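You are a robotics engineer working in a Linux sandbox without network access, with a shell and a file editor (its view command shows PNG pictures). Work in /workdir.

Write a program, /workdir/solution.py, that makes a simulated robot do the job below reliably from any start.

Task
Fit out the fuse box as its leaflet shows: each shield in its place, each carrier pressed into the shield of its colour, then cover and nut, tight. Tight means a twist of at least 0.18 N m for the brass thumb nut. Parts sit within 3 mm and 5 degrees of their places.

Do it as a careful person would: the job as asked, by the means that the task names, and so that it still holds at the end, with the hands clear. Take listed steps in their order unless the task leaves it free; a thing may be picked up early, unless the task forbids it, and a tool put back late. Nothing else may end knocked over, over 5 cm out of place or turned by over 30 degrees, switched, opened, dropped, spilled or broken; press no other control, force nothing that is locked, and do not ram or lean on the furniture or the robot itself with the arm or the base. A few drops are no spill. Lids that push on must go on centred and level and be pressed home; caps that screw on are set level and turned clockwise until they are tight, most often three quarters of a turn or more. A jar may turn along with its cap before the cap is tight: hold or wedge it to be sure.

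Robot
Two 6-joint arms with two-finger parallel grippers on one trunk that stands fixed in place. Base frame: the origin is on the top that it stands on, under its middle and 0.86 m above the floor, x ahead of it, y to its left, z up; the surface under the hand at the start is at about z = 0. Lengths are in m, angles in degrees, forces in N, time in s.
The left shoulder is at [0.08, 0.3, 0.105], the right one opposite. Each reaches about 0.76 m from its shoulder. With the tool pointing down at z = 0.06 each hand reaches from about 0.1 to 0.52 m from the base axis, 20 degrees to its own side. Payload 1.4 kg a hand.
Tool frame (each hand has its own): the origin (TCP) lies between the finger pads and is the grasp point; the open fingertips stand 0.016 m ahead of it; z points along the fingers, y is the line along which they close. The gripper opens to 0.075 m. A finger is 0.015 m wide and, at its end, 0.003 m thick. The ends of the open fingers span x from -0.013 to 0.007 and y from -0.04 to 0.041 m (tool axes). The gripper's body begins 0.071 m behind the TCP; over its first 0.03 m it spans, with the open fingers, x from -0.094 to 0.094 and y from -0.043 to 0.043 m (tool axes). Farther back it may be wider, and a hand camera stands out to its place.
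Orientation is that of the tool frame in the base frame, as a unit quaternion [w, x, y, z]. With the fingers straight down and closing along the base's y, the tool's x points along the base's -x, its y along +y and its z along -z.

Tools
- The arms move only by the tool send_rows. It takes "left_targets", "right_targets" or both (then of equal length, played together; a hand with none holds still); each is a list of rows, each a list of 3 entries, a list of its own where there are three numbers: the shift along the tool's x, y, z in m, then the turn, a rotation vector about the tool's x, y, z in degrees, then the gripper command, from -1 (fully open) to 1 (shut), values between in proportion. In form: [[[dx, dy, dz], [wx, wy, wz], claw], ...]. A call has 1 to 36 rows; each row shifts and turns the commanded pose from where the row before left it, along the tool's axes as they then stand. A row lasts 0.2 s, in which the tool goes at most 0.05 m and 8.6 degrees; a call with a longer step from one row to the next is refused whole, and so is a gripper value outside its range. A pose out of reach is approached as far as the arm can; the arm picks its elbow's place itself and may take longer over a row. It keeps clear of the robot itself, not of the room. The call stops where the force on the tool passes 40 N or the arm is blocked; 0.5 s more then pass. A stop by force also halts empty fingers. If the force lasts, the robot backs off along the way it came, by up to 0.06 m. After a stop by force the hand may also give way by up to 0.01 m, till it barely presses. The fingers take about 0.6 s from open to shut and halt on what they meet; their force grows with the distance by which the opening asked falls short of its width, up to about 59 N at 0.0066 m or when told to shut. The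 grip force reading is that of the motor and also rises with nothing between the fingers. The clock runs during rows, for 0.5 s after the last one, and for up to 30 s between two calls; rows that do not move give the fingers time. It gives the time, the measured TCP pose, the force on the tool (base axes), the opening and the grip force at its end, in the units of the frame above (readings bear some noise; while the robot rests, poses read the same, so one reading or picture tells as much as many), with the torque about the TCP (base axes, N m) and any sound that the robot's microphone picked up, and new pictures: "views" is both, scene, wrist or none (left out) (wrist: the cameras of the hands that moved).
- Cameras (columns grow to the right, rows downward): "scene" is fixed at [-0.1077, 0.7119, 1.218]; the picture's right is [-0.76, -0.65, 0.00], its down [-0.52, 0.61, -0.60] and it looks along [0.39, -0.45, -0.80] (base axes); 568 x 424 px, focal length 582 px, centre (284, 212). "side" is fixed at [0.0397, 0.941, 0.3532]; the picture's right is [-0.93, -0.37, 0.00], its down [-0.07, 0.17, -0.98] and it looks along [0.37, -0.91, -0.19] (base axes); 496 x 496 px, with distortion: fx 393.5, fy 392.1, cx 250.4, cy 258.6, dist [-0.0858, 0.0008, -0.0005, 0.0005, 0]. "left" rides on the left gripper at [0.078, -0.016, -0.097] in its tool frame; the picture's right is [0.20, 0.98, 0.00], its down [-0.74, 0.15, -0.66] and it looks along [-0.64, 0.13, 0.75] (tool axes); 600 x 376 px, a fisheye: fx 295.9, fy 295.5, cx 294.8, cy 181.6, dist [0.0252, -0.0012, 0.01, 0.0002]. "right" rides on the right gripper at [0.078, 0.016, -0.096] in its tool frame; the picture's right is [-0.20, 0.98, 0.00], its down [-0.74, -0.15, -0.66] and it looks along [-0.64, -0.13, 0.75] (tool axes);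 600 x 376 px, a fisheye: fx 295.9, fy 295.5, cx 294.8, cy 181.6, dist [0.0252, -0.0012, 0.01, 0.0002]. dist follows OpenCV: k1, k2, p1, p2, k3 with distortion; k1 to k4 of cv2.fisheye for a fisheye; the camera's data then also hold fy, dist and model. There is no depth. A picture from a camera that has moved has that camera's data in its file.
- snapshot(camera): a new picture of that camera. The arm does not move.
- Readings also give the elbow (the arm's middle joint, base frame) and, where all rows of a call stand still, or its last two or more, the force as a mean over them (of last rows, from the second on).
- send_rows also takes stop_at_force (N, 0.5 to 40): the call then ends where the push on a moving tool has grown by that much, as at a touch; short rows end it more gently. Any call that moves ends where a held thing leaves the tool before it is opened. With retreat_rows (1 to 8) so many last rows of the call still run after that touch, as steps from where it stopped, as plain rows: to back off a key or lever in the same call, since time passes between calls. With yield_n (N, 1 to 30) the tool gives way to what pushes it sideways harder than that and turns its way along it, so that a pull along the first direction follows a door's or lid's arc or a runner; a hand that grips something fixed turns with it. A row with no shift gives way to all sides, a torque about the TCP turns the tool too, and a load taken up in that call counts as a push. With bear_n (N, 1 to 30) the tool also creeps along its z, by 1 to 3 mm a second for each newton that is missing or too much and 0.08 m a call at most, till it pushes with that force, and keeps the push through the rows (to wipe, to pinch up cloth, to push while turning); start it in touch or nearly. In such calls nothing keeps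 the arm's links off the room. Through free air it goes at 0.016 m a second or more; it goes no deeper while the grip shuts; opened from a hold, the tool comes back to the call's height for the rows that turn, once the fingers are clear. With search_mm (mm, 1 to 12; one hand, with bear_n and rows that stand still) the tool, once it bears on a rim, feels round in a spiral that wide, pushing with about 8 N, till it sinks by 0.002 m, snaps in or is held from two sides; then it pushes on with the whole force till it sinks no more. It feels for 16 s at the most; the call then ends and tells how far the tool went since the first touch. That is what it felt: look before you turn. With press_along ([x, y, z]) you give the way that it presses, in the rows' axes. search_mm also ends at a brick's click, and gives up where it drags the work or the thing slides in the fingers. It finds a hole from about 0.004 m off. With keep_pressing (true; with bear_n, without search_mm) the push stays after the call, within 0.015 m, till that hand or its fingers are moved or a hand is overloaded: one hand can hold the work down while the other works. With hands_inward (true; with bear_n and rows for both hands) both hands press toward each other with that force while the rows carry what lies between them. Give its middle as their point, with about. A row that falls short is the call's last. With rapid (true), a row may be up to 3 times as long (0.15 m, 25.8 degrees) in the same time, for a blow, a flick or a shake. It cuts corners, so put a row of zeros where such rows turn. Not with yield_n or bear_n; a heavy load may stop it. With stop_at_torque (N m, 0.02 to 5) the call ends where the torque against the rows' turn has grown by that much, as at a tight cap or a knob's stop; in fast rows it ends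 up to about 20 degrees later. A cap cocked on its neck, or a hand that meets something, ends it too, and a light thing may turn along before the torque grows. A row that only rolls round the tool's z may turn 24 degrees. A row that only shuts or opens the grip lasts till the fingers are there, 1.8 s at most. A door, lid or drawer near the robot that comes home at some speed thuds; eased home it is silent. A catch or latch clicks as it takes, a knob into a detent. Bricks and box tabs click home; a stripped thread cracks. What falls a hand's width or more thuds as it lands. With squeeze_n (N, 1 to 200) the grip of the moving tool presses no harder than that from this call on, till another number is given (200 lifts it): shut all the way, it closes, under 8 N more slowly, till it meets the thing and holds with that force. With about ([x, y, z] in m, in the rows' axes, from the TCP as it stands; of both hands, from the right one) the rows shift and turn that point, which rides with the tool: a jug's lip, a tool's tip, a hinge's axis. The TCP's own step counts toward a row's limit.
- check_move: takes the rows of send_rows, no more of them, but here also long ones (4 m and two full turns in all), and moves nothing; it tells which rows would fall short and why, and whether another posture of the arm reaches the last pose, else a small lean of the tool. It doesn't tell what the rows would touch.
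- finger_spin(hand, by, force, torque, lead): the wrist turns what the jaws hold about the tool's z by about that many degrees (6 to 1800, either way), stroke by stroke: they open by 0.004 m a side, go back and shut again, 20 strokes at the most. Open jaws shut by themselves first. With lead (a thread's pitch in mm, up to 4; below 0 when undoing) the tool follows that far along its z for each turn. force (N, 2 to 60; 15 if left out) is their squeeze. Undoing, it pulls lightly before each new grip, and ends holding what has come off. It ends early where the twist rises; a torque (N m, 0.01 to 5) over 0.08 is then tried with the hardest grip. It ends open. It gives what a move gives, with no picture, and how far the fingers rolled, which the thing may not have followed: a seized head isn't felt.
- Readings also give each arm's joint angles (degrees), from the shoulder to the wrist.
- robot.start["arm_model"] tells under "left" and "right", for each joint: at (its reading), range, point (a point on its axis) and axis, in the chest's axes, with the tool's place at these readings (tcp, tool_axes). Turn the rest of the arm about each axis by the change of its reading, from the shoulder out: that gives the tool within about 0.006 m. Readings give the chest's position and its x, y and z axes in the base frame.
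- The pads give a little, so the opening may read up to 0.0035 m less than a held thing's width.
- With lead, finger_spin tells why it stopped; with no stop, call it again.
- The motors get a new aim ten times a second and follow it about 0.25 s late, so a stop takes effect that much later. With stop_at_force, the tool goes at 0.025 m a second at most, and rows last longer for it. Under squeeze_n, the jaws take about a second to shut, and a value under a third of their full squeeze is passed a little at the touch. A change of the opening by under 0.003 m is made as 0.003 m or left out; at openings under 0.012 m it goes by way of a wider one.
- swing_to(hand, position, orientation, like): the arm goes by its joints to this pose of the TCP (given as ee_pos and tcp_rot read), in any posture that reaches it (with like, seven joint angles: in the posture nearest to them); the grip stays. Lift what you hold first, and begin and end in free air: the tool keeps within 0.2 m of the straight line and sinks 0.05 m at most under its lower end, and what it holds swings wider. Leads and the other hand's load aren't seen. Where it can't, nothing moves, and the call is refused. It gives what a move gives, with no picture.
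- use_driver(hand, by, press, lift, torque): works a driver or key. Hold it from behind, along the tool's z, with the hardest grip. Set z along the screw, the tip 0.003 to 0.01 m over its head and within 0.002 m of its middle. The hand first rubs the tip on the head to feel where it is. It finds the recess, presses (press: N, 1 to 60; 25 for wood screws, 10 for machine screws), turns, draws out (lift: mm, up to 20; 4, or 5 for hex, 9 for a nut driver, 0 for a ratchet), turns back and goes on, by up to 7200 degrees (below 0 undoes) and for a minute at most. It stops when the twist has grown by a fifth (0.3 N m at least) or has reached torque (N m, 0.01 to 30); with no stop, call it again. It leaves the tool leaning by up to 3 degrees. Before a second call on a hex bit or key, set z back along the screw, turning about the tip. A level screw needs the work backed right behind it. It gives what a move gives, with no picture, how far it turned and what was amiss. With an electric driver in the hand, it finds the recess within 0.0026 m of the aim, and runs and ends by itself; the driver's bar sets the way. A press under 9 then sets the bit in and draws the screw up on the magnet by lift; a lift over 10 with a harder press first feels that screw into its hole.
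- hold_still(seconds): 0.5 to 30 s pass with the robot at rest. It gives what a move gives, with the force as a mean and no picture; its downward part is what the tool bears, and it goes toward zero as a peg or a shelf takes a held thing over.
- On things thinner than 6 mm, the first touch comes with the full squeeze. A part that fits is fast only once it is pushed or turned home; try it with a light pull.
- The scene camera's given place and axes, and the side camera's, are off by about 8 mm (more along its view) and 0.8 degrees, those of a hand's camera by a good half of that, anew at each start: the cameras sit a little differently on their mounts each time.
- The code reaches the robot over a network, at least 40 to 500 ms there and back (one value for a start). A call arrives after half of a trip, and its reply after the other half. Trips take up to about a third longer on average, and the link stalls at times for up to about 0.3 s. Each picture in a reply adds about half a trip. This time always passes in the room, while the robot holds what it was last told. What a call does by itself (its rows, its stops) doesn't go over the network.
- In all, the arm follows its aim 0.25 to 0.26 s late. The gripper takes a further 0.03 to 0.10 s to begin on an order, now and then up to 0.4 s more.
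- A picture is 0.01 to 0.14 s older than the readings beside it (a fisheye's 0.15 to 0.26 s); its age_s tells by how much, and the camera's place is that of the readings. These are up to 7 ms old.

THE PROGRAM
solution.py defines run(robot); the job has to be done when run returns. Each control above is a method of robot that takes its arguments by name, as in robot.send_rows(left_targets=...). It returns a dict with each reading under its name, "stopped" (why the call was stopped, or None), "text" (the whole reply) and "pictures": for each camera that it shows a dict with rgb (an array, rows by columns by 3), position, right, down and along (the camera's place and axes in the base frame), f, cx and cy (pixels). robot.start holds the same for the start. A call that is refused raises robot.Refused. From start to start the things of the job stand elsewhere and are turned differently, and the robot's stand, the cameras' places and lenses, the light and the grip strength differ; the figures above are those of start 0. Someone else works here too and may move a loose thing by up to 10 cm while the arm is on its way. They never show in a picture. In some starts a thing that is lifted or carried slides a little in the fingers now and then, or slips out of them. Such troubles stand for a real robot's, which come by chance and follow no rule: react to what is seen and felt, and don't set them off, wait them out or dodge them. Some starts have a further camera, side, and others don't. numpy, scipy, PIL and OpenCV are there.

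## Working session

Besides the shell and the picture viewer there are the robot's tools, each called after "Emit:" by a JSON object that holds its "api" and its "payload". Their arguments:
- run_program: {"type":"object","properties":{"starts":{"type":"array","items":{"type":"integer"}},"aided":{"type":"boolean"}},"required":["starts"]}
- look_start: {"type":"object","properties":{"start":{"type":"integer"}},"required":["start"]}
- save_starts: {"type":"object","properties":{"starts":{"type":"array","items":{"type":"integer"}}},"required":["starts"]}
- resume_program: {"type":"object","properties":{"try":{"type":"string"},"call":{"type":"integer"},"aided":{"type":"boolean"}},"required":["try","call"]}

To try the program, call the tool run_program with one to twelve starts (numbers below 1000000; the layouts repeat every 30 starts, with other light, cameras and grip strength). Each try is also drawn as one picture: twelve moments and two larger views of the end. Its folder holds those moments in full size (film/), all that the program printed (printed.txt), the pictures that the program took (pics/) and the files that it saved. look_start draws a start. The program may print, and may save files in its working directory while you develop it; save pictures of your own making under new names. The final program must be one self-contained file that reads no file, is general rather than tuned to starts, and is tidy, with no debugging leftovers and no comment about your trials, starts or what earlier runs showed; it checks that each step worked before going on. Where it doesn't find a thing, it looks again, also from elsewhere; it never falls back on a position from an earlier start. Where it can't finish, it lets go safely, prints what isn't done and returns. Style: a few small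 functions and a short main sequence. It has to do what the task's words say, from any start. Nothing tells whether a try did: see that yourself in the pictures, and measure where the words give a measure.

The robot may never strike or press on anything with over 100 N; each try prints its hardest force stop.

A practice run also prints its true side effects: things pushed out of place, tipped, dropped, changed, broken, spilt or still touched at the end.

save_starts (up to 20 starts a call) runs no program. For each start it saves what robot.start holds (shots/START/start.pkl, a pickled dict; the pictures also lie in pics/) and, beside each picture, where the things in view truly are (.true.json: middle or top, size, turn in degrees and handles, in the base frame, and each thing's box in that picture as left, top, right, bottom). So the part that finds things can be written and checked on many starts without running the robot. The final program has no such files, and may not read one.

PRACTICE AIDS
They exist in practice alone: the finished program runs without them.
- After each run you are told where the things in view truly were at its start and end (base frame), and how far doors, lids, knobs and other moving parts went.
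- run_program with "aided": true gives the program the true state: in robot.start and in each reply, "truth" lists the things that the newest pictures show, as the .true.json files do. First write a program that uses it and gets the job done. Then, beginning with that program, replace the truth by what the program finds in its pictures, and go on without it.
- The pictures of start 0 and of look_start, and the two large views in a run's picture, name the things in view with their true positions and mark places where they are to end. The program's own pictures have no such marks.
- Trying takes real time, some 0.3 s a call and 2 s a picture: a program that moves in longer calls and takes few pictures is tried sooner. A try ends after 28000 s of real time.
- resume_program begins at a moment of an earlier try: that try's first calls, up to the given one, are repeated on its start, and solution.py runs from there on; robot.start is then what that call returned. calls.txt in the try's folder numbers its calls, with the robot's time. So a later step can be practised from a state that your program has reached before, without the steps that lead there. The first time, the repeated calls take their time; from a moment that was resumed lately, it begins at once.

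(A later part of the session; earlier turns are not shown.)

```bash
cd /workdir/dev; cat src/c_view.py src/e_survey.py
```

```text
# ---------------------------------------------------------------- measuring in a picture

GAMMA = 2
Fit = namedtuple("Fit", "pose score count firmness")


def contrast(change, sign):
    """How strong an edge is, from the change of the three colours across it."""
    return np.where(sign == 0, np.sqrt((change ** 2).mean(-1)), np.maximum(0, sign * change.mean(-1)))


def sample(picture, spots, method=cv2.INTER_LINEAR, border=cv2.BORDER_REPLICATE):
    return cv2.remap(picture, spots.astype(np.float32), None, method, borderMode=border)


def behind(boxes, points, eye, skin):
    """Which points lie behind one of the boxes, each shrunk by skin, as seen from the eye."""
    ray = (eye - points)[:, None] + 1e-9
    a = (boxes[:, 0] + skin - points[:, None]) / ray
    b = (boxes[:, 1] - skin - points[:, None]) / ray
    enter, leave = np.minimum(a, b).max(-1), np.maximum(a, b).min(-1)
    return ((leave > enter) & (leave > 0) & (enter < 1)).any(1)


class View:
    """A fisheye picture and the pose of its camera. A fourth channel, yellowness, tells brass from wood."""

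    def __init__(self, picture, pose):
        self.rgb = 255 * cv2.GaussianBlur(np.float32(picture["rgb"] / 255) ** GAMMA, (0, 0), 0.6) ** (1 / GAMMA)
        yellowness = 700 * (self.rgb[..., 1] - self.rgb[..., 2]) / (self.rgb.sum(2) + 20)
        self.channels = np.dstack([self.rgb, yellowness.clip(0, 420)])
        self.light = (self.channels / 255) ** GAMMA
        self.focal = np.array([picture["f"], picture["fy"]])
        self.centre = np.array([picture["cx"], picture["cy"]])
        self.lens = picture["dist"]
        self.pose = pose
        self.free = np.zeros(self.rgb.shape[:2], np.uint8)
        self.free[4:-4, 4:-4] = 1
        self.blockers = []

    def project(self, pose, points):
        local = apply(inv(self.pose) @ pose, points)
        off_axis = np.hypot(local[..., 0], local[..., 1]) + 1e-9
        angle = np.minimum(np.arctan2(off_axis, local[..., 2]), 1.4)
        radius = angle * np.polyval([*self.lens[::-1], 1], angle ** 2)
        return local[..., :2] * (radius / off_axis)[..., None] * self.focal + self.centre

    def mask_fingers(self):
        for pose, points in self.fingers:
            hull = cv2.convexHull(self.project(pose, points).astype(np.int32))
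            cv2.fillConvexPoly(self.free, hull, 0)
            cv2.polylines(self.free, [hull], True, 0, 7)

    def in_sight(self, pose, points):
        seen = sample(self.free, self.project(pose, points)[None], cv2.INTER_NEAREST)[0] > 0
        for shape, place in self.blockers:
            local = inv(place)
            seen &= ~behind(shape.boxes, apply(local @ pose, points), (local @ self.pose)[:3, 3], -1.2)
        return seen

    def outline(self, shape, pose):
        """The edge points in sight: their rows, pixels, normals and the pixels' change with the pose."""
        eye = (inv(pose) @ self.pose)[:3, 3]
        points = shape.edges[:, :3]
        edges = shape.edges[self.in_sight(pose, points) & ~behind(shape.boxes, points, eye, 0.4)]
        points = edges[:, :3]
        pixels = self.project(pose, points)
        slope = np.stack([self.project(pose, points + 0.01 * axis) - pixels for axis in np.eye(3)], 1) / 0.01
        normals = np.einsum("nk,nkj->nj", edges[:, 3:6], slope) @ [[0, -1], [1, 0]]
        normals /= norm(normals, axis=1)[:, None] + 1e-9
        push = np.einsum("nkj,nj->nk", slope, normals)
        across = (push * edges[:, 6:9]).sum(1)
        side = np.where(across < 0, -1, 1)[:, None]
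        normals, push = normals * side, push * side
        rounding = edges[:, 11] * np.maximum(0, np.sqrt(2) * abs(across) - norm(push, axis=1))
        change = np.hstack([push, np.radians(np.cross(points, push))])
        crisp = (edges[:, 11] == 0) | (rounding > 0)        # a rounded edge shows only as a silhouette
        return edges[crisp], (pixels - normals * rounding[:, None])[crisp], normals[crisp], change[crisp]

    def nearest_edges(self, pixels, normals, signs, reach, channels):
        """How far along each normal the likeliest edge lies, and its contrast."""
        steps = np.arange(-reach - 1, reach + 1.01, 0.5)
        light = sample(self.light, pixels[:, None] + steps[:, None] * normals[:, None], cv2.INTER_CUBIC)[..., channels]
        colours = light * 255 / GAMMA * (abs(light.mean(1, keepdims=True)) + 0.002) ** (1 / GAMMA - 1)
        strength = contrast(colours[:, 2:] - colours[:, :-2], signs[:, None])
        before, here, after, steps = strength[:, :-2], strength[:, 1:-1], strength[:, 2:], steps[2:-2]
        merit = here * ((here >= before) & (here > after)) * np.exp(-0.85 * (steps / reach) ** 2)
        best = np.arange(len(pixels)), merit.argmax(1)
        bend = np.minimum(before[best] - 2 * here[best] + after[best], -1e-6)
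        nudge = np.clip(0.25 * (before[best] - after[best]) / bend, -0.25, 0.25)
        return steps[best[1]] + nudge, here[best] * (merit[best] > 0)

    def sweep(self, shape, pose, span, yaws):
        """The best of the poses that shift the shape by up to span pixels and turn it by one of the yaws."""
        smooth = cv2.GaussianBlur(self.channels[..., shape.channels], (0, 0), 0.8)
        slopes = np.dstack([cv2.Sobel(smooth, -1, 1, 0), cv2.Sobel(smooth, -1, 0, 1)]) * self.free[..., None] / 8
        steps = np.arange(-span, span + 0.1, 1.5)
        moves = np.stack(np.meshgrid(steps, steps), -1).reshape(-1, 2)
        best, best_merit = pose, 0
        for turned in (pose @ turn(z=yaw) for yaw in yaws):
            edges, pixels, normals, _ = (part[::len(part) // 160 + 1] for part in self.outline(shape, turned))
            if len(edges) < 12:
                continue
            found = sample(slopes.astype(np.float32), pixels[:, None] + moves, cv2.INTER_NEAREST)
            nx, ny = normals.astype(np.float32).T[..., None, None]
            across, along = found[..., :3] * nx + found[..., 3:] * ny, found[..., :3] * ny - found[..., 3:] * nx
            strength = np.maximum(0, contrast(across, edges[:, 9:10]) - np.sqrt((along ** 2).mean(-1)))
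            merit = edges[:, 10] @ (strength / (strength + 8)) / edges[:, 10].sum()
            if merit.max() > best_merit:
                middle = edges[:, :3].mean(0)
                sideways = turned[:3, :3].T @ self.pose[:3, :2]
                slope = self.project(turned, middle + sideways.T) - self.project(turned, middle)
                best = turned @ shift(*sideways @ np.linalg.solve(slope.T, moves[merit.argmax()]))
                best_merit = merit.max()
        return best

    def fit(self, shape, guess, doubt, span=0, yaws=(0,)):
        """Fits the shape's edges; doubt tells how far the pose may lie from the guess on its six axes."""
        pose = self.sweep(shape, guess, span, yaws) if span else guess
        prior = np.diag(1 / np.square(doubt))
        for reach in (5, 4, 3, 3, 2, 2, 2):
            edges, pixels, normals, change = self.outline(shape, pose)
            if len(edges) < 12:
                return Fit(guess, 0, 0, None)
            gaps, strength = self.nearest_edges(pixels, normals, edges[:, 9], reach, shape.channels)
            trust = weights = edges[:, 10] * strength ** 2 / (strength ** 2 + 36)
            back = between(pose, guess)
            for _ in range(4):
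                firmness = change.T @ (change * weights[:, None])
                step = np.linalg.solve(firmness + prior, change.T @ (weights * gaps) + prior @ back)
                weights = trust / (1 + ((gaps - change @ step) / (0.35 * reach)) ** 2) ** 2
            pose = pose @ twist(step)
        return Fit(pose, weights.sum() / edges[:, 10].sum() / shape.clarity, len(edges), firmness)

    def candidates(self, shape, floor):
        """Poses on that floor where the picture, seen as from above, is like the shape's sketch."""
        cell = 3 if shape.large else 1.4
        steps = np.arange(-200, 200, cell)
        x, y = np.meshgrid(*(self.pose[:2, 3] + 160 * self.pose[:2, 2])[:, None] + steps)
        pixels = self.project(np.eye(4), np.dstack([x, y, np.full_like(x, floor + shape.size[2])]))
        seen = np.float32(sample(self.free, pixels, cv2.INTER_NEAREST))
        grey = sample(self.channels[..., shape.channels] @ np.float32(shape.mix) / 3, pixels) * seen
        half = int((norm(shape.size[:2]) + 8) / cell)
        grid = np.dstack(np.meshgrid(*[cell * np.arange(-half, half + 1)] * 2, [0]))
        likeness = []
        for yaw in shape.yaws:
            sketch, area = np.float32(shape.sketch(*apply(turn(z=-yaw), grid)[..., :2].transpose(2, 0, 1)))
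            sketch = cv2.GaussianBlur(sketch, (0, 0), 0.7) * area
            pairs = (seen, area), (grey, area), (grey ** 2, area), (seen, sketch), (seen, sketch ** 2), (grey, sketch)
            count, total, squares, drawn, drawn_squares, product = (
                cv2.filter2D(a, -1, b, borderType=cv2.BORDER_CONSTANT) for a, b in pairs)
            count = np.maximum(count, 1)
            spread = (squares - total ** 2 / count + 9 * count) * (drawn_squares - drawn ** 2 / count)
            match = (product - total * drawn / count) / np.sqrt(np.maximum(spread, 1))
            likeness.append((abs(match) if shape is CARRIER else match) * np.minimum(1, count / area.sum() + 0.2))
        best, yaws = np.max(likeness, 0), np.array(shape.yaws)[np.argmax(likeness, 0)]
        peaks = np.argwhere((best == cv2.dilate(best, np.ones((15, 15)))) & (best > 0.5))
        peaks = sorted(map(tuple, peaks), key=lambda peak: -best[peak])[:12 if shape in (SHIELD, CARRIER) else 4]
        return [flat(x[peak], y[peak], floor, yaws[peak]) for peak in peaks]

    def colour(self, shape, pose):
        """The colour of a shield or carrier, from its top or, as that may glare, from the side that shows."""
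        dx, dy, top = shape.size
        eye = (inv(pose) @ self.pose)[:3, 3]
        spread = np.linspace(-0.7, 0.7, 9)
        faces = [[(x * dx, y * dy, top) for x in (-0.6, 0.6) for y in spread],
                 [(np.sign(eye[0]) * dx, y * dy, top - 5) for y in spread] if abs(eye[0]) > abs(eye[1]) else
                 [(x * dx, np.sign(eye[1]) * dy, top - 5) for x in spread]]
        for points, palest in zip(map(np.array, faces), (0.62, 0.42)):
            colours = sample(self.rgb, self.project(pose, points)[None])[0][self.in_sight(pose, points)]
            red, green, blue = np.median(colours, 0) if len(colours) else (1, 1, 1)
            if min(red, green, blue) < palest * max(red, green, blue):
                return "blue" if blue > red else "red" if green - blue < 0.35 * (red - blue) else "yellow"
        return "white"


    def shows_nut(self, pose):
        """Whether there is a brass top with a dark bore at that pose."""
        circle = np.array([(np.cos(angle), np.sin(angle), 0) for angle in np.arange(0, 6.2, 0.3)])
        top, *bore = sample(self.rgb, self.project(pose, np.multiply.outer((8, 2.2, 1), circle) + (0, 0, NUT.size[2])))
        red, green, blue = np.median(top, 0)
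        return red > green > 1.4 * blue and np.sum(bore, 2).min() < 0.27 * (red + green + blue)

# ---------------------------------------------------------------- finding the things

# Where each hand first looks from: x, y, z, yaw, tilt.
LOOKOUTS = {
    "left": [(400, 220, 130, 0, 0), (300, 190, 160, 0, 0), (225, 200, 160, -10, 0), (270, 170, 135, -90, 0),
             (300, 30, 125, -90, 10), (290, 20, 130, -20, 0), (280, 280, 135, -80, 0)],
    "right": [(370, -205, 130, 0, 0), (340, -160, 125, -80, 0), (220, -160, 125, -60, 0), (175, -190, 125, 10, 0),
              (290, -190, 120, 90, 5), (300, -90, 125, 90, 15), (260, 50, 130, 85, 22), (260, 20, 130, 45, 15),
              (270, -200, 130, 10, 0)]}
ARM_DOUBT = np.array([0.7, 1.5, 1.5, 2.5, 2.5, 2.5, 1, 1, 0.3, 0.3, 0.3])
ROUGH = (12, 12, 12, 3, 3, 6)       # how far a thing may lie from its guess, before the calibration
FINE = (5, 5, 1.5, 0.5, 0.5, 5)     # and after it

Sighting = namedtuple("Sighting", "shape colour fit")


class Thing:
    def __init__(self, shape, colour, pose):
        self.shape, self.colour, self.pose = shape, colour, pose
        self.parts = {}     # what has been fitted to it, and in which seat

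    def __str__(self):
        return f"{self.colour} {self.shape.name}".strip()

    def whole(self):
        """Its shape with all its parts."""
        shape = self.shape
        for part, seat in self.parts.items():
            shape = shape.joined(part.shape, seat[:3, 3])
        return shape


def measure(view, shape, guess, doubt, span):
    """A sighting of such a thing near the guess, or None."""
    fit = view.fit(shape, guess, doubt, span, (-4, -2, 0, 2, 4))
    fit = view.fit(shape, fit.pose, doubt)
    if fit.score > 0.45 and fit.count > 0.35 * len(shape.edges) and (shape is not NUT or view.shows_nut(fit.pose)):
        return Sighting(shape, view.colour(shape, fit.pose) if shape in (SHIELD, CARRIER) else "", fit)
    return None


def sightings(view, kinds, doubt):
    """The things of these shapes and floors in a view; of two that claim the same spot, the better fit stays."""
    found = [seen for shape, floor in kinds for guess in view.candidates(shape, floor)
             if (seen := measure(view, shape, guess, doubt, 18 if shape.large else 5))]
    spots = [view.project(seen.fit.pose, np.array([0, 0, seen.shape.size[2]])) for seen in found]
    return [seen for seen, spot in zip(found, spots) if not any(
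        other.fit.score > seen.fit.score and (norm(spot - at) < 12 or seen.shape.large and seen.shape is other.shape)
        for other, at in zip(found, spots))]


def gather(records):
    """Groups the sightings by thing; each record is an arm, its joint angles, the view and a sighting."""
    groups = {}
    for arm, angles, view, seen in sorted(records, key=lambda record: -record[3].fit.score):
        relative = inv(view.pose) @ seen.fit.pose
        pose = arm.camera(angles) @ relative
        near = (thing for thing in groups if thing.shape is seen.shape
                and apart(thing.pose, pose) < (70 if seen.shape.large else 30))
        thing = next(near, Thing(seen.shape, seen.colour, flat(*pose[:2, 3], seen.shape.floors[0], heading(pose))))
        groups.setdefault(thing, []).append((arm, tuple(angles), relative, seen))
    for thing, group in groups.items():
        colours = [seen.colour for *_, seen in group]
        thing.colour = max(colours, key=lambda colour: colours.count(colour) * (1 if colour == "white" else 2))
    return groups


def calibrate(arms, groups):
    """Solves for the arms' errors and the things' places, given that all things stand upright."""
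    terms = []
    for thing, group in groups.items():
        for arm, angles, relative, seen in group:
            ray = np.r_[inv(relative)[:3, 3], 0, 0, 0]
            spread = (inv(2 * seen.fit.firmness + 1e-4 * np.eye(6)) + np.outer(ray, ray) * 0.007 ** 2
                      + np.diag([1.2, 1.2, 1.2, 0.3, 0.3, 0.3]) ** 2)
            terms.append((thing, (arm, angles), relative, inv(np.linalg.cholesky(spread))))

    def misfits(unknowns):
        errors = unknowns[:22].reshape(2, 11)
        arms[0].error, arms[1].error = errors
        for thing, (x, y, yaw) in zip(groups, unknowns[22:].reshape(-1, 3)):
            thing.pose = flat(x, y, thing.shape.floors[0], yaw)
        cameras = {(arm, angles): arm.camera(np.array(angles)) for arm, angles in {term[1] for term in terms}}
        gaps = [weight @ between(thing.pose, cameras[shot] @ relative) for thing, shot, relative, weight in terms]
        return np.r_[np.ravel([gap / (1 + gap @ gap / 8) ** 0.35 for gap in gaps]), (errors / ARM_DOUBT).ravel()]

    places = np.ravel([[*thing.pose[:2, 3], heading(thing.pose)] for thing in groups])
    misfits(least_squares(misfits, np.r_[arms[0].error, arms[1].error, places], ftol=1e-3, max_nfev=15).x)


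def is_wanted(thing, others):
    """Whether the leaflet has room for one more such thing, and none of the others stands in its place."""
    count = max(1, [colour for colour, _ in WAYS].count(thing.colour))
    return sum(str(other) == str(thing) for other in others) < count and not any(
        within(*(inv(other.pose) @ thing.pose)[:2, 3], *other.shape.size[:2]) for other in others)


def survey(arms):
    """Looks the table over with both hands, calibrates them on what they see, and returns the things."""
    shots = []
    for arm in arms:
        for x, y, z, yaw, tilt in LOOKOUTS[arm.side]:
            arm.travel(shift(x, y, z) @ pointing_down(yaw, tilt), exact=False)
            shots.append((arm, arm.shot()))
        arm.find_fingers([shot for taker, shot in shots if taker is arm])
    groups = gather([(arm, shot[1], view, seen) for arm, shot in shots for view in [arm.look(shot)]
                     for seen in sightings(view, [(shape, shape.floors[0]) for shape in SHAPES], ROUGH)])
    calibrate(arms, groups)
    groups = gather([(arm, shot[1], view, seen) for arm, shot in shots for view in [arm.look(shot)] for thing in groups
                     if norm(thing.pose[:3, 3] - view.pose[:3, 3]) < 320
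                     and (seen := measure(view, thing.shape, thing.pose, ROUGH, 6))])
    evidence = {thing: sum(seen.fit.score - 0.47 for *_, seen in group) for thing, group in groups.items()}
    things = []
    for thing in sorted(groups, key=evidence.get, reverse=True):
        if evidence[thing] > 0.25 and is_wanted(thing, things):
            things.append(thing)
        else: note('dropped', thing, thing.pose[:3, 3], '%.2f' % evidence[thing])  # DEV
    calibrate(arms, {thing: groups[thing] for thing in things})
    for thing in things: note('found', thing, thing.pose[:3, 3], '%.0f %.2f' % (heading(thing.pose), evidence[thing]))  # DEV
    return things
```

```bash
cd /workdir/dev; cat src/d_arm.py
```

```text
# ---------------------------------------------------------------- the arms

def camera_pose(picture):
    axes = np.transpose([picture["right"], picture["down"], picture["along"]])
    return shift(*1000 * np.array(picture["position"])) @ turn(*Rotation.from_matrix(axes).as_rotvec(degrees=True))


class Arm:
    """One arm. Its methods take and give true poses, which the calibration relates to the read ones."""

    def __init__(self, robot, side):
        self.robot, self.side = robot, side
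        model, chest = robot.start["arm_model"][side], np.array(robot.start["chest position"])
        self.joints = [k for k, (low, high) in enumerate(model["range"]) if low < high]
        self.zero, self.limits, self.axes, points = (np.array(model[key])[self.joints]
                                                     for key in ("at", "range", "axis", "point"))
        self.limits += (1.5, -1.5)
        self.limits[2, 0] = 20
        self.axes /= norm(self.axes, axis=1)[:, None]
        self.points = 1000 * (points + chest)
        axes = Rotation.from_matrix(np.transpose(model["tool_axes"])).as_rotvec(degrees=True)
        self.zero_pose = shift(*1000 * (model["tcp"] + chest)) @ turn(*axes)
        self.error = np.zeros(11)       # six joint offsets, sag of shoulder and elbow, turn of the camera
        self.note(robot.start)
        self.command, self.opening = self.read, OPEN
        self.mount = inv(self.read) @ camera_pose(robot.start["pictures"][side])
        self.goal = self.pose()
        self.wait_at(370 if side == "left" else -250)
        self.load = self.grasp = self.source = None     # the thing held, its pose in the tool's frame, where it stood

    def note(self, reply):
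        position, (w, x, y, z) = reply[self.side + "_ee_pos"], reply[self.side + "_tcp_rot"]
        self.read = shift(*1000 * np.array(position)) @ turn(*Rotation.from_quat([x, y, z, w]).as_rotvec(degrees=True))
        self.angles = self.solve(self.read, np.array(reply[self.side + "_joint angles"])[self.joints])
        self.width = 1000 * reply[self.side + "_grip_width"]
        self.force = np.array(reply[self.side + "_contact_force"])
        return reply

    def chain(self, angles):
        """The tool's pose at these joint angles, and each joint's axis and place."""
        pose, axes, points = np.eye(4), [], []
        for axis, point, angle in zip(self.axes, self.points, angles - self.zero):
            axes.append(pose[:3, :3] @ axis)
            points.append(apply(pose, point))
            pose = pose @ shift(*point) @ turn(*axis * angle) @ shift(*-point)
        return pose @ self.zero_pose, np.array(axes), np.array(points)

    def solve(self, goal, angles):
        """The joint angles for a pose, whatever their limits; nan where it is too far away."""
        for _ in range(30):
            pose, axes, points = self.chain(angles)
            gap = (between(pose, goal).reshape(2, 3) @ pose[:3, :3].T).ravel()
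            if norm(gap) < 0.01:
                return angles
            change = np.hstack([np.radians(np.cross(axes, pose[:3, 3] - points)), axes]).T
            step = np.linalg.solve(change.T @ change + 1e-3 * np.eye(6), change.T @ gap)
            angles = angles + step * min(1, 20 / abs(step).max())
        return np.full(6, np.nan)

    def allows(self, angles):
        return bool(np.all((self.limits[:, 0] < angles) & (angles < self.limits[:, 1])))

    def offsets(self, angles):
        points = self.chain(angles)[2]
        levers = norm(points[3, :2] - points[1:3, :2], axis=1) / 400
        return self.error[:6] + np.r_[0, self.error[6:8] * levers, 0, 0, 0]

    def pose(self, angles=None):
        """The tool's true pose."""
        angles = self.angles if angles is None else angles
        return self.chain(angles + self.offsets(angles))[0]

    def aim(self, goal):
        """The joint readings that put the tool truly at the goal."""
        angles = self.solve(goal, self.zero)
        return angles if np.isnan(angles[0]) else angles - self.offsets(angles - self.error[:6])

    def reaches(self, *goals):
        return all(self.allows(self.aim(goal)) for goal in goals)

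    def plan(self, goals, pace):
        """The commanded pose after each row of a straight path through the goals; None if out of reach."""
        poses, angles = [self.command], self.angles
        for goal in map(self.aim, goals):
            if not self.allows(goal):
                return None
            start = poses[-1]
            step = between(start, self.chain(goal)[0])
            count = int(max(norm(step[:3]) / pace, norm(step[3:]) / 8)) + 1
            for share in np.linspace(0, 1, count + 1)[1:]:
                poses.append(start @ twist(share * step))
                angles = self.solve(poses[-1], angles)
                if not self.allows(angles):
                    return None
            poses.append(poses[-1])
        return poses

    def rows(self, poses):
        steps = [between(a, b) for a, b in zip(poses, poses[1:])]
        rows = [[(step[:3] / 1000).tolist(), step[3:].tolist(), 1 - 2 * self.opening / OPEN] for step in steps]
        return {self.side + "_targets": rows}

    def commands(self, goals):
        return [self.command] + [self.chain(self.aim(goal))[0] for goal in goals]

    def clears(self, goals):
        """Whether the hand could pass through the goals without meeting the robot itself."""
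        return self.reaches(*goals) and "fall short" not in self.robot.check_move(**self.rows(self.commands(goals)))["text"]

    def send(self, poses, **options):
        for first in range(0, len(poses) - 1, 36):
            reply = self.note(self.robot.send_rows(**self.rows(poses[first:first + 37]), **options))
            reply["stopped"] = reply["stopped"] or ("out of reach" if "out of reach" in reply["text"] else None)
            if reply["stopped"]:
                note('STOPPED', self.side, reply["stopped"][:100], self.width, self.force)  # DEV
                break
        self.command = self.read if reply["stopped"] or "bear_n" in options else poses[-1]
        if self.load and self.width < GRIPS[self.load.shape].width - 4:
            lost, self.load = self.load, None
            lost.pose = self.pose() @ self.grasp
            raise Amiss(f"the {lost} is no longer in the {self.side} hand", lost)
        return reply

    def renew_command(self):
        """Rows count from the commanded pose, which is known only roughly after a touch; this sets it anew."""
        x, y, z, w = Rotation.from_matrix(self.command[:3, :3]).as_quat()
        position = (self.command[:3, 3] / 1000).tolist()
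        with suppress(self.robot.Refused):
            self.note(self.robot.swing_to(hand=self.side, position=position, orientation=[w, x, y, z]))
        self.goal = self.pose()

    def follow(self, goals, **options):
        """One row to each of the goals."""
        self.goal = goals[-1]
        return self.send(self.commands(goals), **options)

    def steer(self, goal):
        """Goes on to a nearby goal, and makes up for some of what the joints' friction left of the last one."""
        step = 0.6 * between(self.pose(), self.goal) + between(self.goal, goal)
        shares = np.linspace(0, 1, int(norm(step) / 7) + 2)
        self.send([self.command @ twist(share * step) for share in shares])
        self.goal = goal
        note('      gap', (goal - self.pose())[:3, 3])  # DEV

    def slide(self, *offsets, **options):
        """One row to each of the offsets, which count from the commanded pose along the table's axes."""
        return self.send([self.command] + [shift(*offset) @ self.command for offset in offsets], **options)

    def press(self, force, rows=4, **options):
        return self.slide(*np.zeros((rows, 3)), bear_n=force, press_along=(-self.pose()[2, :3]).tolist(), **options)

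    def grip(self, opening, **options):
        self.opening = opening
        return self.send([self.command] * 3, **options)

    def rise(self, height):
        self.slide(*[(0, 0, up) for up in height * np.array([0.12, 0.3, 0.6, 1])])
        self.renew_command()

    def raised(self, pose, lean, height):
        """The pose lifted till all that hangs below is at that height, and leant outward to spare the wrist."""
        points = FINGER[:4] if self.load is None else apply(self.grasp, self.load.shape.corners())
        middle = apply(pose, points).mean(0)
        out = middle - self.points[0]
        axis = np.array([out[1], -out[0], 0]) / norm(out[:2])
        pose = shift(*middle) @ turn(*lean * axis) @ shift(*-middle) @ pose
        return shift(z=max(0, height - apply(pose, points)[:, 2].min())) @ pose

    def travel(self, goal, height=CLEAR, exact=True):
        """Goes up, across at a safe height and down to the goal, or to a leant pose there if not exact."""
        middle = shift(300, 0.5 * self.points[0, 1], height) @ pointing_down()
        for detour, lean in product(([], [middle]), range(0, 45, 4)):
            path = [self.raised(pose, lean, height) for pose in (self.pose(), *detour, goal)] + [goal] * exact
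            poses = self.plan(path, 35)
            if poses is not None:
                if self.send(poses)["stopped"]:
                    raise Amiss(f"the {self.side} arm was stopped on its way")
                self.goal = path[-1]
                return
        raise Stuck(f"the {self.side} hand finds no way to {np.round(goal[:3, 3])}")

    def wait_at(self, y):
        """Sets where the hand waits while the other one works: at that y, with the arm folded up high."""
        swing = np.degrees(np.arcsin((y - self.points[0, 1]) / 185)) * self.axes[0, 2]
        self.parking = self.chain(np.array([swing, -28, 83, 79, 90, 0]))[0]

    def park(self):
        if norm(between(self.pose(), self.parking)[:3]) > 50:
            self.travel(self.parking, exact=False)

    def camera(self, angles):
        return self.pose(angles) @ shift(z=TIP) @ turn(*self.error[8:]) @ shift(z=-TIP) @ self.mount

    def shot(self):
        return self.send([self.command] * 2, views="wrist")["pictures"][self.side], self.angles

    def look(self, shot=None):
        """A view through the hand's camera, without the gripper's own parts."""
        picture, angles = shot or self.shot()
        view = View(picture, self.camera(angles))
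        view.free[-45:] = 0
        view.fingers = [(self.pose(angles), (FINGER + (0, self.width / 2, 0)) * (1, k, 1)) for k in (-1, 1)]
        if self.load is None:
            view.mask_fingers()
        return view

    def find_fingers(self, shots):
        """Corrects the camera's place on the hand from the fingers' outline in the mean of the pictures."""
        view = View({**shots[0][0], "rgb": np.mean([picture["rgb"] for picture, _ in shots], 0)}, self.mount)
        fingers, doubt = fingers_shape(self.width), (8, 8, 8, 0.4, 0.4, 0.4)
        starts = [view.sweep(fingers, shift(*depth * self.mount[:3, 2]), 39, (0,)) for depth in range(-28, 29, 4)]
        best = max((view.fit(fingers, start, doubt) for start in starts), key=lambda fit: fit.score)
        self.mount = inv(view.fit(fingers, best.pose, doubt).pose) @ self.mount
```

```bash
cd /workdir/dev; cat src/f_steps.py
```

```text
# ---------------------------------------------------------------- taking and setting down

Grip = namedtuple("Grip", "depth width margin squeeze")
GRIPS = {SHIELD: Grip(6.5, 46, 7, 25), CARRIER: Grip(15, 44, 7, 50), COVER: Grip(22, 59, 16, 20),
         NUT: Grip(9, 25, 11, 35)}
SLIDES = [twist((x, 0, z, 0, pitch, 0)) for x, z, pitch in product((-4, 0, 4), (0, 4, 8), (-12, -6, 0, 6, 12))]
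HELD = (2, 0.3, 2, 0.2, 1.5, 0.2)   # how far a held thing may lie from its guess
LOOSE = (5, 5, 3, 1.2, 1.2, 5)      # and one that stands loosely on its blades
NEAR = (3, 3, 1.5, 0.7, 0.7, 2)     # and one that was measured before
KNOWN = (0.5, 1, 0.5, 0.3, 0.3, 0.5)    # and one that was measured from nearly the same posture


def facing(arm, shape, pose):
    """The round nut's pose turned as suits the arm; any other thing's as it is."""
    return flat(*pose[:3, 3], {"left": -90, "right": 165}[arm.side]) if shape is NUT else pose


def holding(arm, shape, *places):
    """The tool's pose on such a thing, with the least tilt that reaches all the places; else None."""
    tilts = range(0, 26 if shape is CARRIER and arm.side == "right" else 16, 2)
    if shape is NUT and arm.side == "right":        # it lies near the shoulder, so the hand leans away from that
        tilts = range(-15, 16, 5)
    for tilt in tilts:
        grip = (shift(z=shape.size[2] - GRIPS[shape].depth) @ pointing_down(180 * (arm.side == "right"), tilt)
                @ shift(z=-TIP))
        if all(arm.reaches(shift(z=up) @ level(facing(arm, shape, place)) @ grip) for place in places for up in (0, 34)):
            return grip
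    return None


def squared(grasp):
    """A thing's pose in the tool's frame once the fingers have centred and squared it."""
    pitch = np.degrees(np.arctan2(grasp[0, 2], grasp[2, 2]))
    return shift(grasp[0, 3], 0, grasp[2, 3]) @ turn(y=pitch) @ turn(z=180 * (grasp[1, 1] < 0))


class Bench:
    """The two arms, what is known of the things, and the handling that all steps share."""

    def __init__(self, robot):
        self.arms = self.left, self.right = Arm(robot, "left"), Arm(robot, "right")
        self.things, self.spots, self.claimed = [], [], []
        self.base = None

    def look_round(self):
        self.things = survey(self.arms)
        self.spots = [thing.pose for thing in self.things if thing.shape is SHIELD]
        self.right.wait_at(np.clip(min((spot[1, 3] for spot in self.spots), default=0) - 200, -320, -250))
        self.base = self.claim(BASE)

    def claim(self, shape, colour=""):
        """Such a thing that no step has had yet, the one nearest to the left shoulder."""
        free = [thing for thing in self.things
                if (thing.shape, thing.colour) == (shape, colour) and thing not in self.claimed]
        if not free:
            free = [Thing(shape, colour, shift(280, 200 if shape in (BASE, COVER) else -150))]
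            self.find(free[0])
            self.things += free
        self.claimed.append(min(free, key=lambda thing: apart(thing.pose, shift(*self.left.points[0]))))
        return self.claimed[-1]

    def find(self, thing):
        """Looks for a thing from over its last place, then from all the lookouts, then from beside them."""
        if self.base and thing in self.base.parts:
            thing = self.base
        outlooks = [(arm, shift(x + 30 * k, y, z + 15 * k) @ pointing_down(yaw - 20 * k, tilt)) for k in (0, 1)
                    for arm, (x, y, z, yaw, tilt) in sorted(
                        ((arm, lookout) for arm in self.arms for lookout in LOOKOUTS[arm.side]),
                        key=lambda pair: apart(shift(*pair[1][:2]), thing.pose))]
        arm = self.left if thing.pose[1, 3] > -50 else self.right
        above = flat(*thing.pose[:2, 3], 135, -50 if arm is self.left else 10) @ pointing_down()
        shapes = (SHIELD, CARRIER) if thing.shape in (SHIELD, CARRIER) else [thing.whole()]
        kinds = [(shape, floor) for shape in shapes for floor in shape.floors]
        for arm, pose in [(arm, above)] + outlooks:
            try:
                self.go(arm, pose, exact=False)
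            except Stuck:
                continue
            found = [seen.fit.pose for seen in sightings(self.look(arm), kinds, FINE) if self.could_be(thing, seen)]
            note('find', thing, arm.side, [p[:3, 3] for p in found])  # DEV
            if found:
                thing.pose = level(min(found, key=lambda pose: apart(pose, thing.pose)))
                for part, seat in thing.parts.items():
                    part.pose = thing.pose @ seat
                return
        raise Stuck(f"the {thing} is nowhere to be seen")

    def could_be(self, thing, seen):
        """Whether a sighting is like the thing, stands on something, and is not that of its twin."""
        pose = seen.fit.pose
        if (seen.shape.name, seen.colour) != (thing.shape.name, thing.colour) or seen.fit.score < 0.5:
            return False
        if thing.shape is not BASE and (pose[2, 3] > 20) != within(*between(self.base.pose, pose)[:2], 122, 66):
            return False
        return not any(other is not thing and other.shape is thing.shape and apart(other.pose, pose) < 15
                       for other in self.things)

    def go(self, arm, pose, exact=True):
        """Parks the other arm, and takes this one to the pose."""
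        for other in self.arms:
            if other is not arm:
                other.park()
        arm.travel(pose, exact=exact)

    def around(self, thing):
        return [(other.shape, other.pose) for other in self.things
                if other is not thing and other not in thing.parts and apart(other.pose, thing.pose) < 170]

    def refit(self, view, thing, doubt, span=0, least=0.4):
        """Measures a thing anew where it is expected to stand."""
        view.blockers = self.around(thing)
        guess = level(thing.pose) if slant(thing.pose) < 4 else thing.pose
        fit = view.fit(thing.whole(), guess, doubt, span, (-2, 0, 2))
        note('   ', thing, '%.2f' % fit.score, fit.count, between(thing.pose, fit.pose))  # DEV
        show(view, thing.whole(), fit.pose)  # DEV
        if fit.score >= least:
            thing.pose = fit.pose
        elif fit.count > 30 or doubt is not KNOWN:      # what is known and hidden stays as it was
            raise Amiss(f"the {thing} is not where it should be", thing)

    def look(self, arm):
        """A view through the hand's camera; it also tells how a held thing lies in the fingers now."""
        view, thing = arm.look(), arm.load
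        if thing:
            thing.pose = arm.pose() @ squared(arm.grasp)
            view.blockers = self.around(thing)
            fits = [view.fit(thing.shape, thing.pose, HELD, 8)]
            fits += [view.fit(thing.shape, arm.pose() @ slide @ squared(arm.grasp), HELD) for slide in SLIDES]
            fit = max(fits, key=lambda fit: fit.score + 0.15 * (fit is fits[0]))
            note('    held', thing, '%.2f' % fit.score, 'SLID' * (fit is not fits[0]), between(thing.pose, fit.pose))  # DEV
            show(view, thing.shape, fit.pose)  # DEV
            thing.pose, arm.grasp = fit.pose, inv(arm.pose()) @ fit.pose
            view.blockers = [(thing.shape, thing.pose)]
            view.mask_fingers()
        return view

    def take(self, arm, thing, place):
        """Grips the thing in a way that also reaches the place."""
        grip, (depth, width, margin, squeeze) = holding(arm, thing.shape, thing.pose, place), GRIPS[thing.shape]
        if grip is None:
            raise Stuck(f"the {thing} is out of reach")
        note('take', thing, arm.side, 'tilt %.0f' % np.degrees(np.arcsin(abs(grip[0, 2]))), thing.pose[:3, 3])  # DEV
        thing.pose, arm.opening = facing(arm, thing.shape, thing.pose), width + margin
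        self.go(arm, shift(z=depth + 18) @ level(thing.pose) @ grip)
        for span, least, heights in (12, 0.4, (depth + 12, depth + 7)), (5, 0.33, (depth + 3, depth / 2, 0)):
            self.refit(self.look(arm), thing, LOOSE if thing.shape is CARRIER else FINE, span, least)
            for height in heights:
                arm.steer(shift(z=height) @ level(thing.pose) @ grip)
        arm.grip(0, squeeze_n=squeeze)
        note('   width %.1f' % arm.width)  # DEV
        if abs(arm.width - width) > 3.5:
            arm.grip(width + margin)
            raise Amiss(f"the fingers did not close well on the {thing}", thing)
        arm.load, arm.grasp, arm.source = thing, inv(arm.pose()) @ thing.pose, level(thing.pose)

    def line_up(self, arm, anchor, seat, rim, doubt=NEAR):
        """Brings the held thing straight over its seat on the anchor, to just above the rim that it has to pass."""
        arm.rise(30)
        self.go(arm, level(anchor.pose) @ seat @ shift(z=rim + 18) @ inv(arm.grasp))
        for span, least, heights in (12, 0.42, (13, 8)), (5, 0.3, (4.5, 2)):
            self.refit(self.look(arm), anchor, doubt, span, least)
            note('   rel', between(anchor.pose @ seat, arm.load.pose), true_rel(arm.load, anchor, seat))  # DEV
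            for height in heights:
                self.lower(arm, anchor.pose @ seat, rim + height)

    def lower(self, arm, place, height):
        arm.steer(place @ shift(z=height) @ inv(arm.grasp))

    def height(self, arm, place):
        note('   down', between(place, arm.pose() @ arm.grasp), arm.force, sounds())  # DEV
        return between(place, arm.pose() @ arm.grasp)[2]

    def check_sunk(self, arm, place, height):
        """Raises Amiss unless the held thing has come down to that height over its place."""
        if self.height(arm, place) > height or arm.force[2] > 18:
            raise Amiss(f"the {arm.load} is caught on an edge")

    def settle(self, arm, place, aside, height):
        """Sets the held thing on the deck; while it rests above that height, on a rib, it is tried to either side."""
        for attempt, side in enumerate((0, 1, -1, 0)):
            tried = place @ shift(*np.multiply(side, aside))
            if attempt:
                arm.rise(9)
                self.lower(arm, tried, 6)
            self.lower(arm, tried, 0)
            arm.press(3)
            if self.height(arm, place) < height:
                break
        self.check_sunk(arm, place, 2.8)
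        self.let_go(arm)

    def let_go(self, arm):
        thing, arm.load = arm.load, None
        thing.pose = arm.pose() @ arm.grasp
        arm.grip(GRIPS[thing.shape].width + GRIPS[thing.shape].margin)
        arm.rise(25)

    def set_down(self, arm, place):
        """Sets the held thing on a bare place."""
        arm.rise(30)
        self.go(arm, shift(z=18) @ place @ inv(arm.grasp))
        self.look(arm)
        for height in (10, 4):
            self.lower(arm, place, height)
        arm.press(2)
        self.let_go(arm)

    def plug(self, arm, shield):
        """Puts the held carrier's blades into the shield."""
        self.line_up(arm, shield, np.eye(4), 12)
        self.lower(arm, shield.pose, 3)
        self.check_sunk(arm, shield.pose, 7)

    def pass_on(self, thing):
        """The right hand leaves the thing within the left one's reach: a carrier in the last way, else in the tray."""
        arm = self.right
        if thing.shape is CARRIER:
            shield, seat = max(self.base.parts.items(), key=lambda pair: pair[1][0, 3])
            if not arm.load:
                self.take(arm, thing, shield.pose)
            self.plug(arm, shield)
            if thing.colour != shield.colour:       # only the way's own colour meets its clip
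                self.lower(arm, shield.pose, SEATED + 2)
            self.let_go(arm)
            shield.pose = self.base.pose @ seat     # back to the left hand's measure of it
            thing.pose = shield.pose @ shift(z=CLIPPED if thing.colour == shield.colour else SEATED)
            return
        spots = [facing(arm, thing.shape, spot) for spot in self.spots
                 if all(apart(spot, other.pose) > 45 for other in self.things)
                 and all(holding(hand, thing.shape, spot) is not None for hand in self.arms)]
        if not spots:
            raise Stuck(f"there is no free spot to hand the {thing} over")
        spot = min(spots, key=lambda spot: spot[0, 3])
        if not arm.load:
            self.take(arm, thing, spot)
        self.set_down(arm, spot)

    def fetch(self, thing, place):
        """Gets the thing into the left hand."""
        if not self.left.load:
            crowded = thing.pose[1, 3] < self.right.parking[1, 3] + 175
            if self.right.load or crowded or holding(self.left, thing.shape, thing.pose, place) is None:
                self.pass_on(thing)
            self.take(self.left, thing, place)

    def persist(self, step, *things):
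        """Runs a step till it works, and looks again for whatever goes missing in it."""
        lost, troubles = None, []
        while len(troubles) < 8 and max(map(troubles.count, troubles), default=0) < 4:
            try:
                if self.left.load and self.left.load.shape is COVER:        # it hides what has to be measured anew
                    self.set_down(self.left, self.left.source)
                if lost:
                    self.find(lost)
                    lost = None
                return step(self, *things)
            except Amiss as trouble:
                print(f"Trying again: {trouble}.")
                note('AMISS', trouble)  # DEV
                lost = trouble.lost or lost
                troubles.append(str(trouble))
        raise Stuck(f"the {things[0]} would not go into its place")

    def withdraw(self):
        for arm in self.arms:
            try:
                if arm.load:
                    self.set_down(arm, arm.source)
                arm.park()
            except (Amiss, Stuck, arm.robot.Refused) as trouble:
                print(f"While withdrawing: {trouble}.")
```

```bash
cd /workdir/dev; cat src/g_job.py; cat harness.py
```

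```text
# ---------------------------------------------------------------- the steps of the leaflet

NUT_SEAT = shift(z=COVER.size[2])


def is_at(thing, place, height):
    return apart(thing.pose, place) < 4.5 and between(place, thing.pose)[2] < height


def check_seated(bench, thing, seat, most):
    """Looks whether a thing that was just let go sits level in its seat on the base."""
    view = bench.look(bench.left)
    bench.refit(view, thing, (3, 3, 3, 3, 3, 3), 8, 0.3)
    bench.refit(view, bench.base, KNOWN, 0, 0.25)
    offset = inv(bench.base.pose @ seat) @ thing.pose
    note('PLACED', thing, between(np.eye(4), offset), true_rel(thing, bench.base, seat))  # DEV
    if slant(offset) > 3.5 or not is_at(thing, bench.base.pose @ seat, most):
        raise Amiss(f"the {thing} does not sit in its place")
    bench.base.parts[thing] = seat


def fit_shield(bench, shield, x):
    arm, base = bench.left, bench.base
    bench.fetch(shield, base.pose @ shift(x=x))
    bench.line_up(arm, base, shift(x=x + 0.8), 4)
    bench.settle(arm, base.pose @ shift(x=x + 0.8), (2, 0), 0.7)
    check_seated(bench, shield, shift(x=x), 3)


def push_home(arm):
    """Pushes straight down, slowly and firmly, and tells whether a clip was heard to snap."""
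    reply = arm.slide(*[(0, 0, -down) for down in np.arange(2, 36, 1.5)], stop_at_force=27)
    return "snap" in str(reply.get("heard"))


def press_top(bench, carrier, shield):
    """A carrier that jammed in the grip is free to right itself under the shut fingertips."""
    arm = bench.left
    above = shift(z=GRIPS[CARRIER].depth) @ level(shield.pose) @ holding(arm, CARRIER, shield.pose)
    arm.steer(shift(z=12) @ above)
    arm.grip(0)
    arm.steer(shift(z=5) @ above)
    snapped = push_home(arm)
    note('   pressed', between(shield.pose, arm.pose() @ shift(z=TIP + CARRIER.size[2]) @ pointing_down()), arm.force, snapped)  # DEV
    arm.rise(25)
    arm.grip(OPEN)
    if not snapped:
        bench.refit(bench.look(arm), carrier, (1, 1, 4, 1, 1, 1), 10, 0.3)
        if not is_at(carrier, shield.pose, SEATED + 3):
            raise Amiss(f"the {carrier} is not home")


def fit_carrier(bench, carrier, shield):
    arm = bench.left
    bench.fetch(carrier, shield.pose)
    if not is_at(carrier, shield.pose, 7):          # one that is in its clip would lift the base if pulled
        bench.plug(arm, shield)
    snapped = push_home(arm)
    note('   pushed', between(shield.pose, arm.pose() @ arm.grasp), arm.force, snapped)  # DEV
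    bench.let_go(arm)
    carrier.pose = shield.pose @ shift(z=SEATED)
    if not snapped:
        press_top(bench, carrier, shield)
    note('PLACED', carrier, between(shield.pose, carrier.pose))  # DEV
    bench.base.parts[carrier] = bench.base.parts[shield] @ shift(z=SEATED)


def fit_cover(bench, cover):
    arm, base, seat = bench.left, bench.base, np.eye(4)
    arm.opening = OPEN                              # the cover will hide most of the base, so that is measured first
    bench.go(arm, level(base.pose) @ shift(z=82) @ pointing_down())
    bench.refit(bench.look(arm), base, NEAR, 12)
    bench.fetch(cover, base.pose)
    bench.line_up(arm, base, seat, 38, KNOWN)
    place = base.pose @ shift(y=-0.4)
    for height in (34, 28, 23, 19, 15, 12, 6):
        bench.lower(arm, place, height)
        bench.check_sunk(arm, place, height + 4)
    bench.settle(arm, place, (0, -1), 2)
    check_seated(bench, cover, seat, 2.5)


def start_nut(bench, nut):
    """Sets the nut on the stud and turns it till a light pull shows that the thread has taken it."""
    arm, base = bench.left, bench.base
    bench.fetch(nut, base.pose @ NUT_SEAT)
    bench.line_up(arm, base, NUT_SEAT, 7.5)
    seat = level(base.pose) @ NUT_SEAT
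    bench.lower(arm, seat, 6)
    arm.press(3)
    arm.renew_command()
    note('   set', between(seat, arm.pose() @ arm.grasp), arm.force)  # DEV
    arm.follow([seat @ flat(0, 0, 5.5, -yaw) @ inv(arm.grasp) for yaw in range(5, 41, 5)])
    before = arm.pose()[2, 3]  # DEV
    arm.slide((0, 0, 4), (0, 0, 8))
    note('   pull', arm.pose()[2, 3] - before, arm.force)  # DEV
    if arm.force[2] > -4.5:
        raise Amiss("the thread has not taken the nut")
    arm.slide((0, 0, -4), (0, 0, -7))
    arm.load, base.parts[nut] = None, NUT_SEAT @ shift(z=6.4)


class Wrench:
    """Turns the nut with the left wrist. The readings err differently at each yaw, so the nut's place is kept for each."""

    def __init__(self, bench, nut):
        self.bench, self.nut, self.arm = bench, nut, bench.left
        self.seat = level(bench.base.pose) @ NUT_SEAT
        self.height = between(NUT_SEAT, bench.base.parts[nut])[2]
        self.places = {0: (0, 0)}
        self.arm.grip(GRIPS[NUT].width + GRIPS[NUT].margin)
        if apart(self.arm.pose(), self.seat) > 8:
            bench.go(self.arm, self.tool(0))
        self.last = next((yaw for yaw in (-45, -30, -15) if self.arm.clears(self.arc(yaw - 8, 20))), 0)
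        self.first = next((yaw for yaw in (135, 105, 75) if self.arm.clears(self.arc(yaw + 8, 20))), 45)
        places = {}
        for yaw in np.linspace(self.last, self.first, 4):
            places[yaw] = self.measure(yaw, (3, 3, 0.1), 8)[:2]
            self.places = places
        note('   strokes', places)  # DEV

    def tool(self, yaw):
        x, y = (np.interp(yaw, list(self.places), values) for values in zip(*self.places.values()))
        return self.seat @ flat(x, y, max(0, self.height) / 2 + 5, yaw) @ pointing_down() @ shift(z=-TIP)

    def arc(self, last, step):
        first = heading(inv(self.seat) @ self.arm.pose() @ pointing_down())
        return [self.tool(yaw) for yaw in np.linspace(first, last, int(np.clip(abs(first - last) / step, 0, 35)) + 2)[1:]]

    def measure(self, yaw, doubt, span):
        """Turns the open hand to that yaw, and tells where the nut shows from there."""
        self.arm.follow(self.arc(yaw, 20), rapid=True)
        self.arm.steer(self.arm.goal)
        self.nut.pose = flat(*apply(self.tool(yaw), np.array([0, 0, TIP]))[:2], self.seat[2, 3] + self.height, 0)
        self.bench.refit(self.bench.look(self.arm), self.nut, (*doubt, 0.3, 0.3, 1), span, 0.3)
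        return between(self.seat, self.nut.pose)[:3]

    def stroke(self, torque):
        """Gives the nut one turn of the wrist, and tells whether it resisted with that torque."""
        arm, (_, width, margin, _) = self.arm, GRIPS[NUT]
        self.height = self.measure(self.first, (0.3, 0.3, 2), 0)[2]
        self.bench.base.parts[self.nut] = NUT_SEAT @ shift(z=self.height)
        arm.grip(0, squeeze_n=200)
        if abs(arm.width - width) > 3.5:
            arm.grip(width + margin)
            raise Amiss("the fingers did not close well on the nut", self.nut)
        reply = arm.follow(self.arc(self.last, 5), stop_at_torque=torque)
        note('   stroke %.1f %.2f' % (self.height, torque), bool(reply["stopped"]), reply["left_moment"], arm.force, '%.0f' % heading(inv(self.seat) @ arm.pose() @ pointing_down()), reply.get("heard"), true_rel(self.nut, self.bench.base, NUT_SEAT))  # DEV
        arm.grip(width + margin)
        if reply["stopped"]:
            arm.renew_command()
        return "torque" in (reply["stopped"] or "")


def fit_nut(bench, nut):
    """The nut is tight once it is down on the cover and has stopped two strokes running."""
    if nut not in bench.base.parts:
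        start_nut(bench, nut)
    wrench, stops, torque = Wrench(bench, nut), 0, 0.32
    for _ in range(3400 // (wrench.first - wrench.last)):
        stops = stops + 1 if wrench.stroke(torque) else 0
        if stops >= 2 and wrench.height < 2:
            bench.left.rise(30)
            return
        if wrench.height < 0.5:                     # N m; a weak grip may slip before the higher torques
            torque = max(0.22, torque - 0.025)
    raise Amiss("the nut is not tight")


def run(robot):
    bench = Bench(robot)
    to_do = [f"{part} {way}" for part in ("shield", "carrier") for way in range(1, 7)] + ["cover", "nut"]
    try:
        bench.look_round()
        save_state('survey', bench)  # DEV
        shields = []
        for way, (colour, x) in enumerate(WAYS, 1):
            shields.append(bench.claim(SHIELD, colour))
            bench.persist(fit_shield, shields[-1], x)
            to_do.remove(f"shield {way}")
        save_state('shields', bench)  # DEV
        for way in (3, 2, 1, 5, 4, 6):      # no carrier on the camera's side of the next one, where that can be helped
            bench.persist(fit_carrier, bench.claim(CARRIER, WAYS[way - 1][0]), shields[way - 1])
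            to_do.remove(f"carrier {way}")
        save_state('carriers', bench)  # DEV
        for name, shape, step in ("cover", COVER, fit_cover), ("nut", NUT, fit_nut):
            bench.persist(step, bench.claim(shape))
            to_do.remove(name)
            save_state(name, bench)  # DEV
    except (Amiss, Stuck, robot.Refused) as trouble:
        print(f"Stopped: {trouble}.")
    bench.withdraw()
    print("Not done: " + ", ".join(to_do) + "." if to_do else "The fuse box is fitted out.")

# practice only: records every call of the robot
import pickle as _pickle, time as _time, traceback as _tb, io as _io, os as _os
np.set_printoptions(precision=1,suppress=True,linewidth=200)
class Recorder:
    def __init__(s,robot):
        s._r=robot;s.start=robot.start;s.Refused=robot.Refused;s.log=[('start',{},robot.start)];s.truth={}
    def __getattr__(s,name):
        f=getattr(s._r,name)
        def call(**k):
            r=f(**k);s.log.append((name,k,r));return r
        return call
    def save(s):
        out=[]
        for name,k,r in s.log:
            r=dict(r)
            if name!='start': r['pictures']={c:{a:b for a,b in p.items() if a!='rgb'} for c,p in r.get('pictures',{}).items()}
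            out.append((name,k,r))
        _pickle.dump(out,open('log.pkl','wb'))
def save_state(name,obj):
    class P(_pickle.Pickler):
        def persistent_id(s,o):
            if isinstance(o,Shape): return NAMES.get(o)
            if isinstance(o,Recorder): return 'robot'
            if isinstance(o,type) and o.__name__ in globals() and globals()[o.__name__] is o and o.__module__==Shape.__module__: return 'class '+o.__name__
    P(open(name+'.state','wb')).dump(obj);note('state',name,'after call',len(REC.log)-1)
def load_state(path,robot):
    class U(_pickle.Unpickler):
        def persistent_load(s,k):
            return robot if k=='robot' else globals()[k[6:]] if k.startswith('class ') else {n:S for S,n in NAMES.items()}[k]
    return U(open('/workdir/runs/'+path+'.state','rb')).load()
def note(*a):
    with open('notes.txt','a') as f: print('[%d]'%(len(REC.log)-1),*a,file=f)
_main=run
def run(robot):
    global REC
    REC=rec=Recorder(robot);t=_time.time()
    try: _main(rec)
    except Exception: _tb.print_exc()
    finally: rec.save();print('calls',len(rec.log),'cpu',round(_time.process_time()),'real',round(_time.time()-t))
def show(view,S,T):
    if not hasattr(view,'dev'):
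        view.dev=cv2.resize((255*(view.rgb.clip(0,255)/255.)**0.7).astype(np.uint8),None,fx=2,fy=2,interpolation=cv2.INTER_CUBIC)[...,::-1].copy();view.n=len(REC.log)-1
    for u in (view.outline(S,T)[1]+0.5)*2-0.5: cv2.circle(view.dev,tuple(np.rint(u*16).astype(int)),13,(0,255,0),-1,cv2.LINE_AA,4)
    cv2.imwrite('v%03d.jpg'%view.n,view.dev)
def true_rel(thing,anchor,seat):
    for n,k,r in REC.log[::-1]:
        t=[t for t in r.get('truth',[]) if t['name'].endswith('base')]
        if t: base=flat(t[0]['centre'][0]*1000,t[0]['centre'][1]*1000,36,t[0]['yaw'])@shift(y=13.4);break
    else: return ''
    if anchor.shape is SHIELD: seat=shift(x=min((x for _,x in WAYS),key=lambda x:apart(base@shift(x=x),anchor.pose)))
    r=[r for n,k,r in REC.log if r.get('truth')][-1]
    c=[np.r_[between(base@seat,flat(t['centre'][0]*1000,t['centre'][1]*1000,t['foot_top_z'][0]*1000,t.get('yaw',0)))[[0,1,2,5]],t['tilt']] for t in r['truth'] if t['name'].endswith(NAMES[thing.shape]) and t['name'].startswith(thing.colour)]
    return 'TRUE %s'%min(c,key=lambda v:norm(v[:2])) if c else 'TRUE unseen'
SKIP={'stopped','text','time','pictures','truth','arm_model','chest position','chest axes'}
def sounds():
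    r=REC.log[-1][2]
    return [k+': '+str(v) for k,v in r.items() if k not in SKIP and not k.startswith(('left_','right_')) and 'joints allow' not in k]
```

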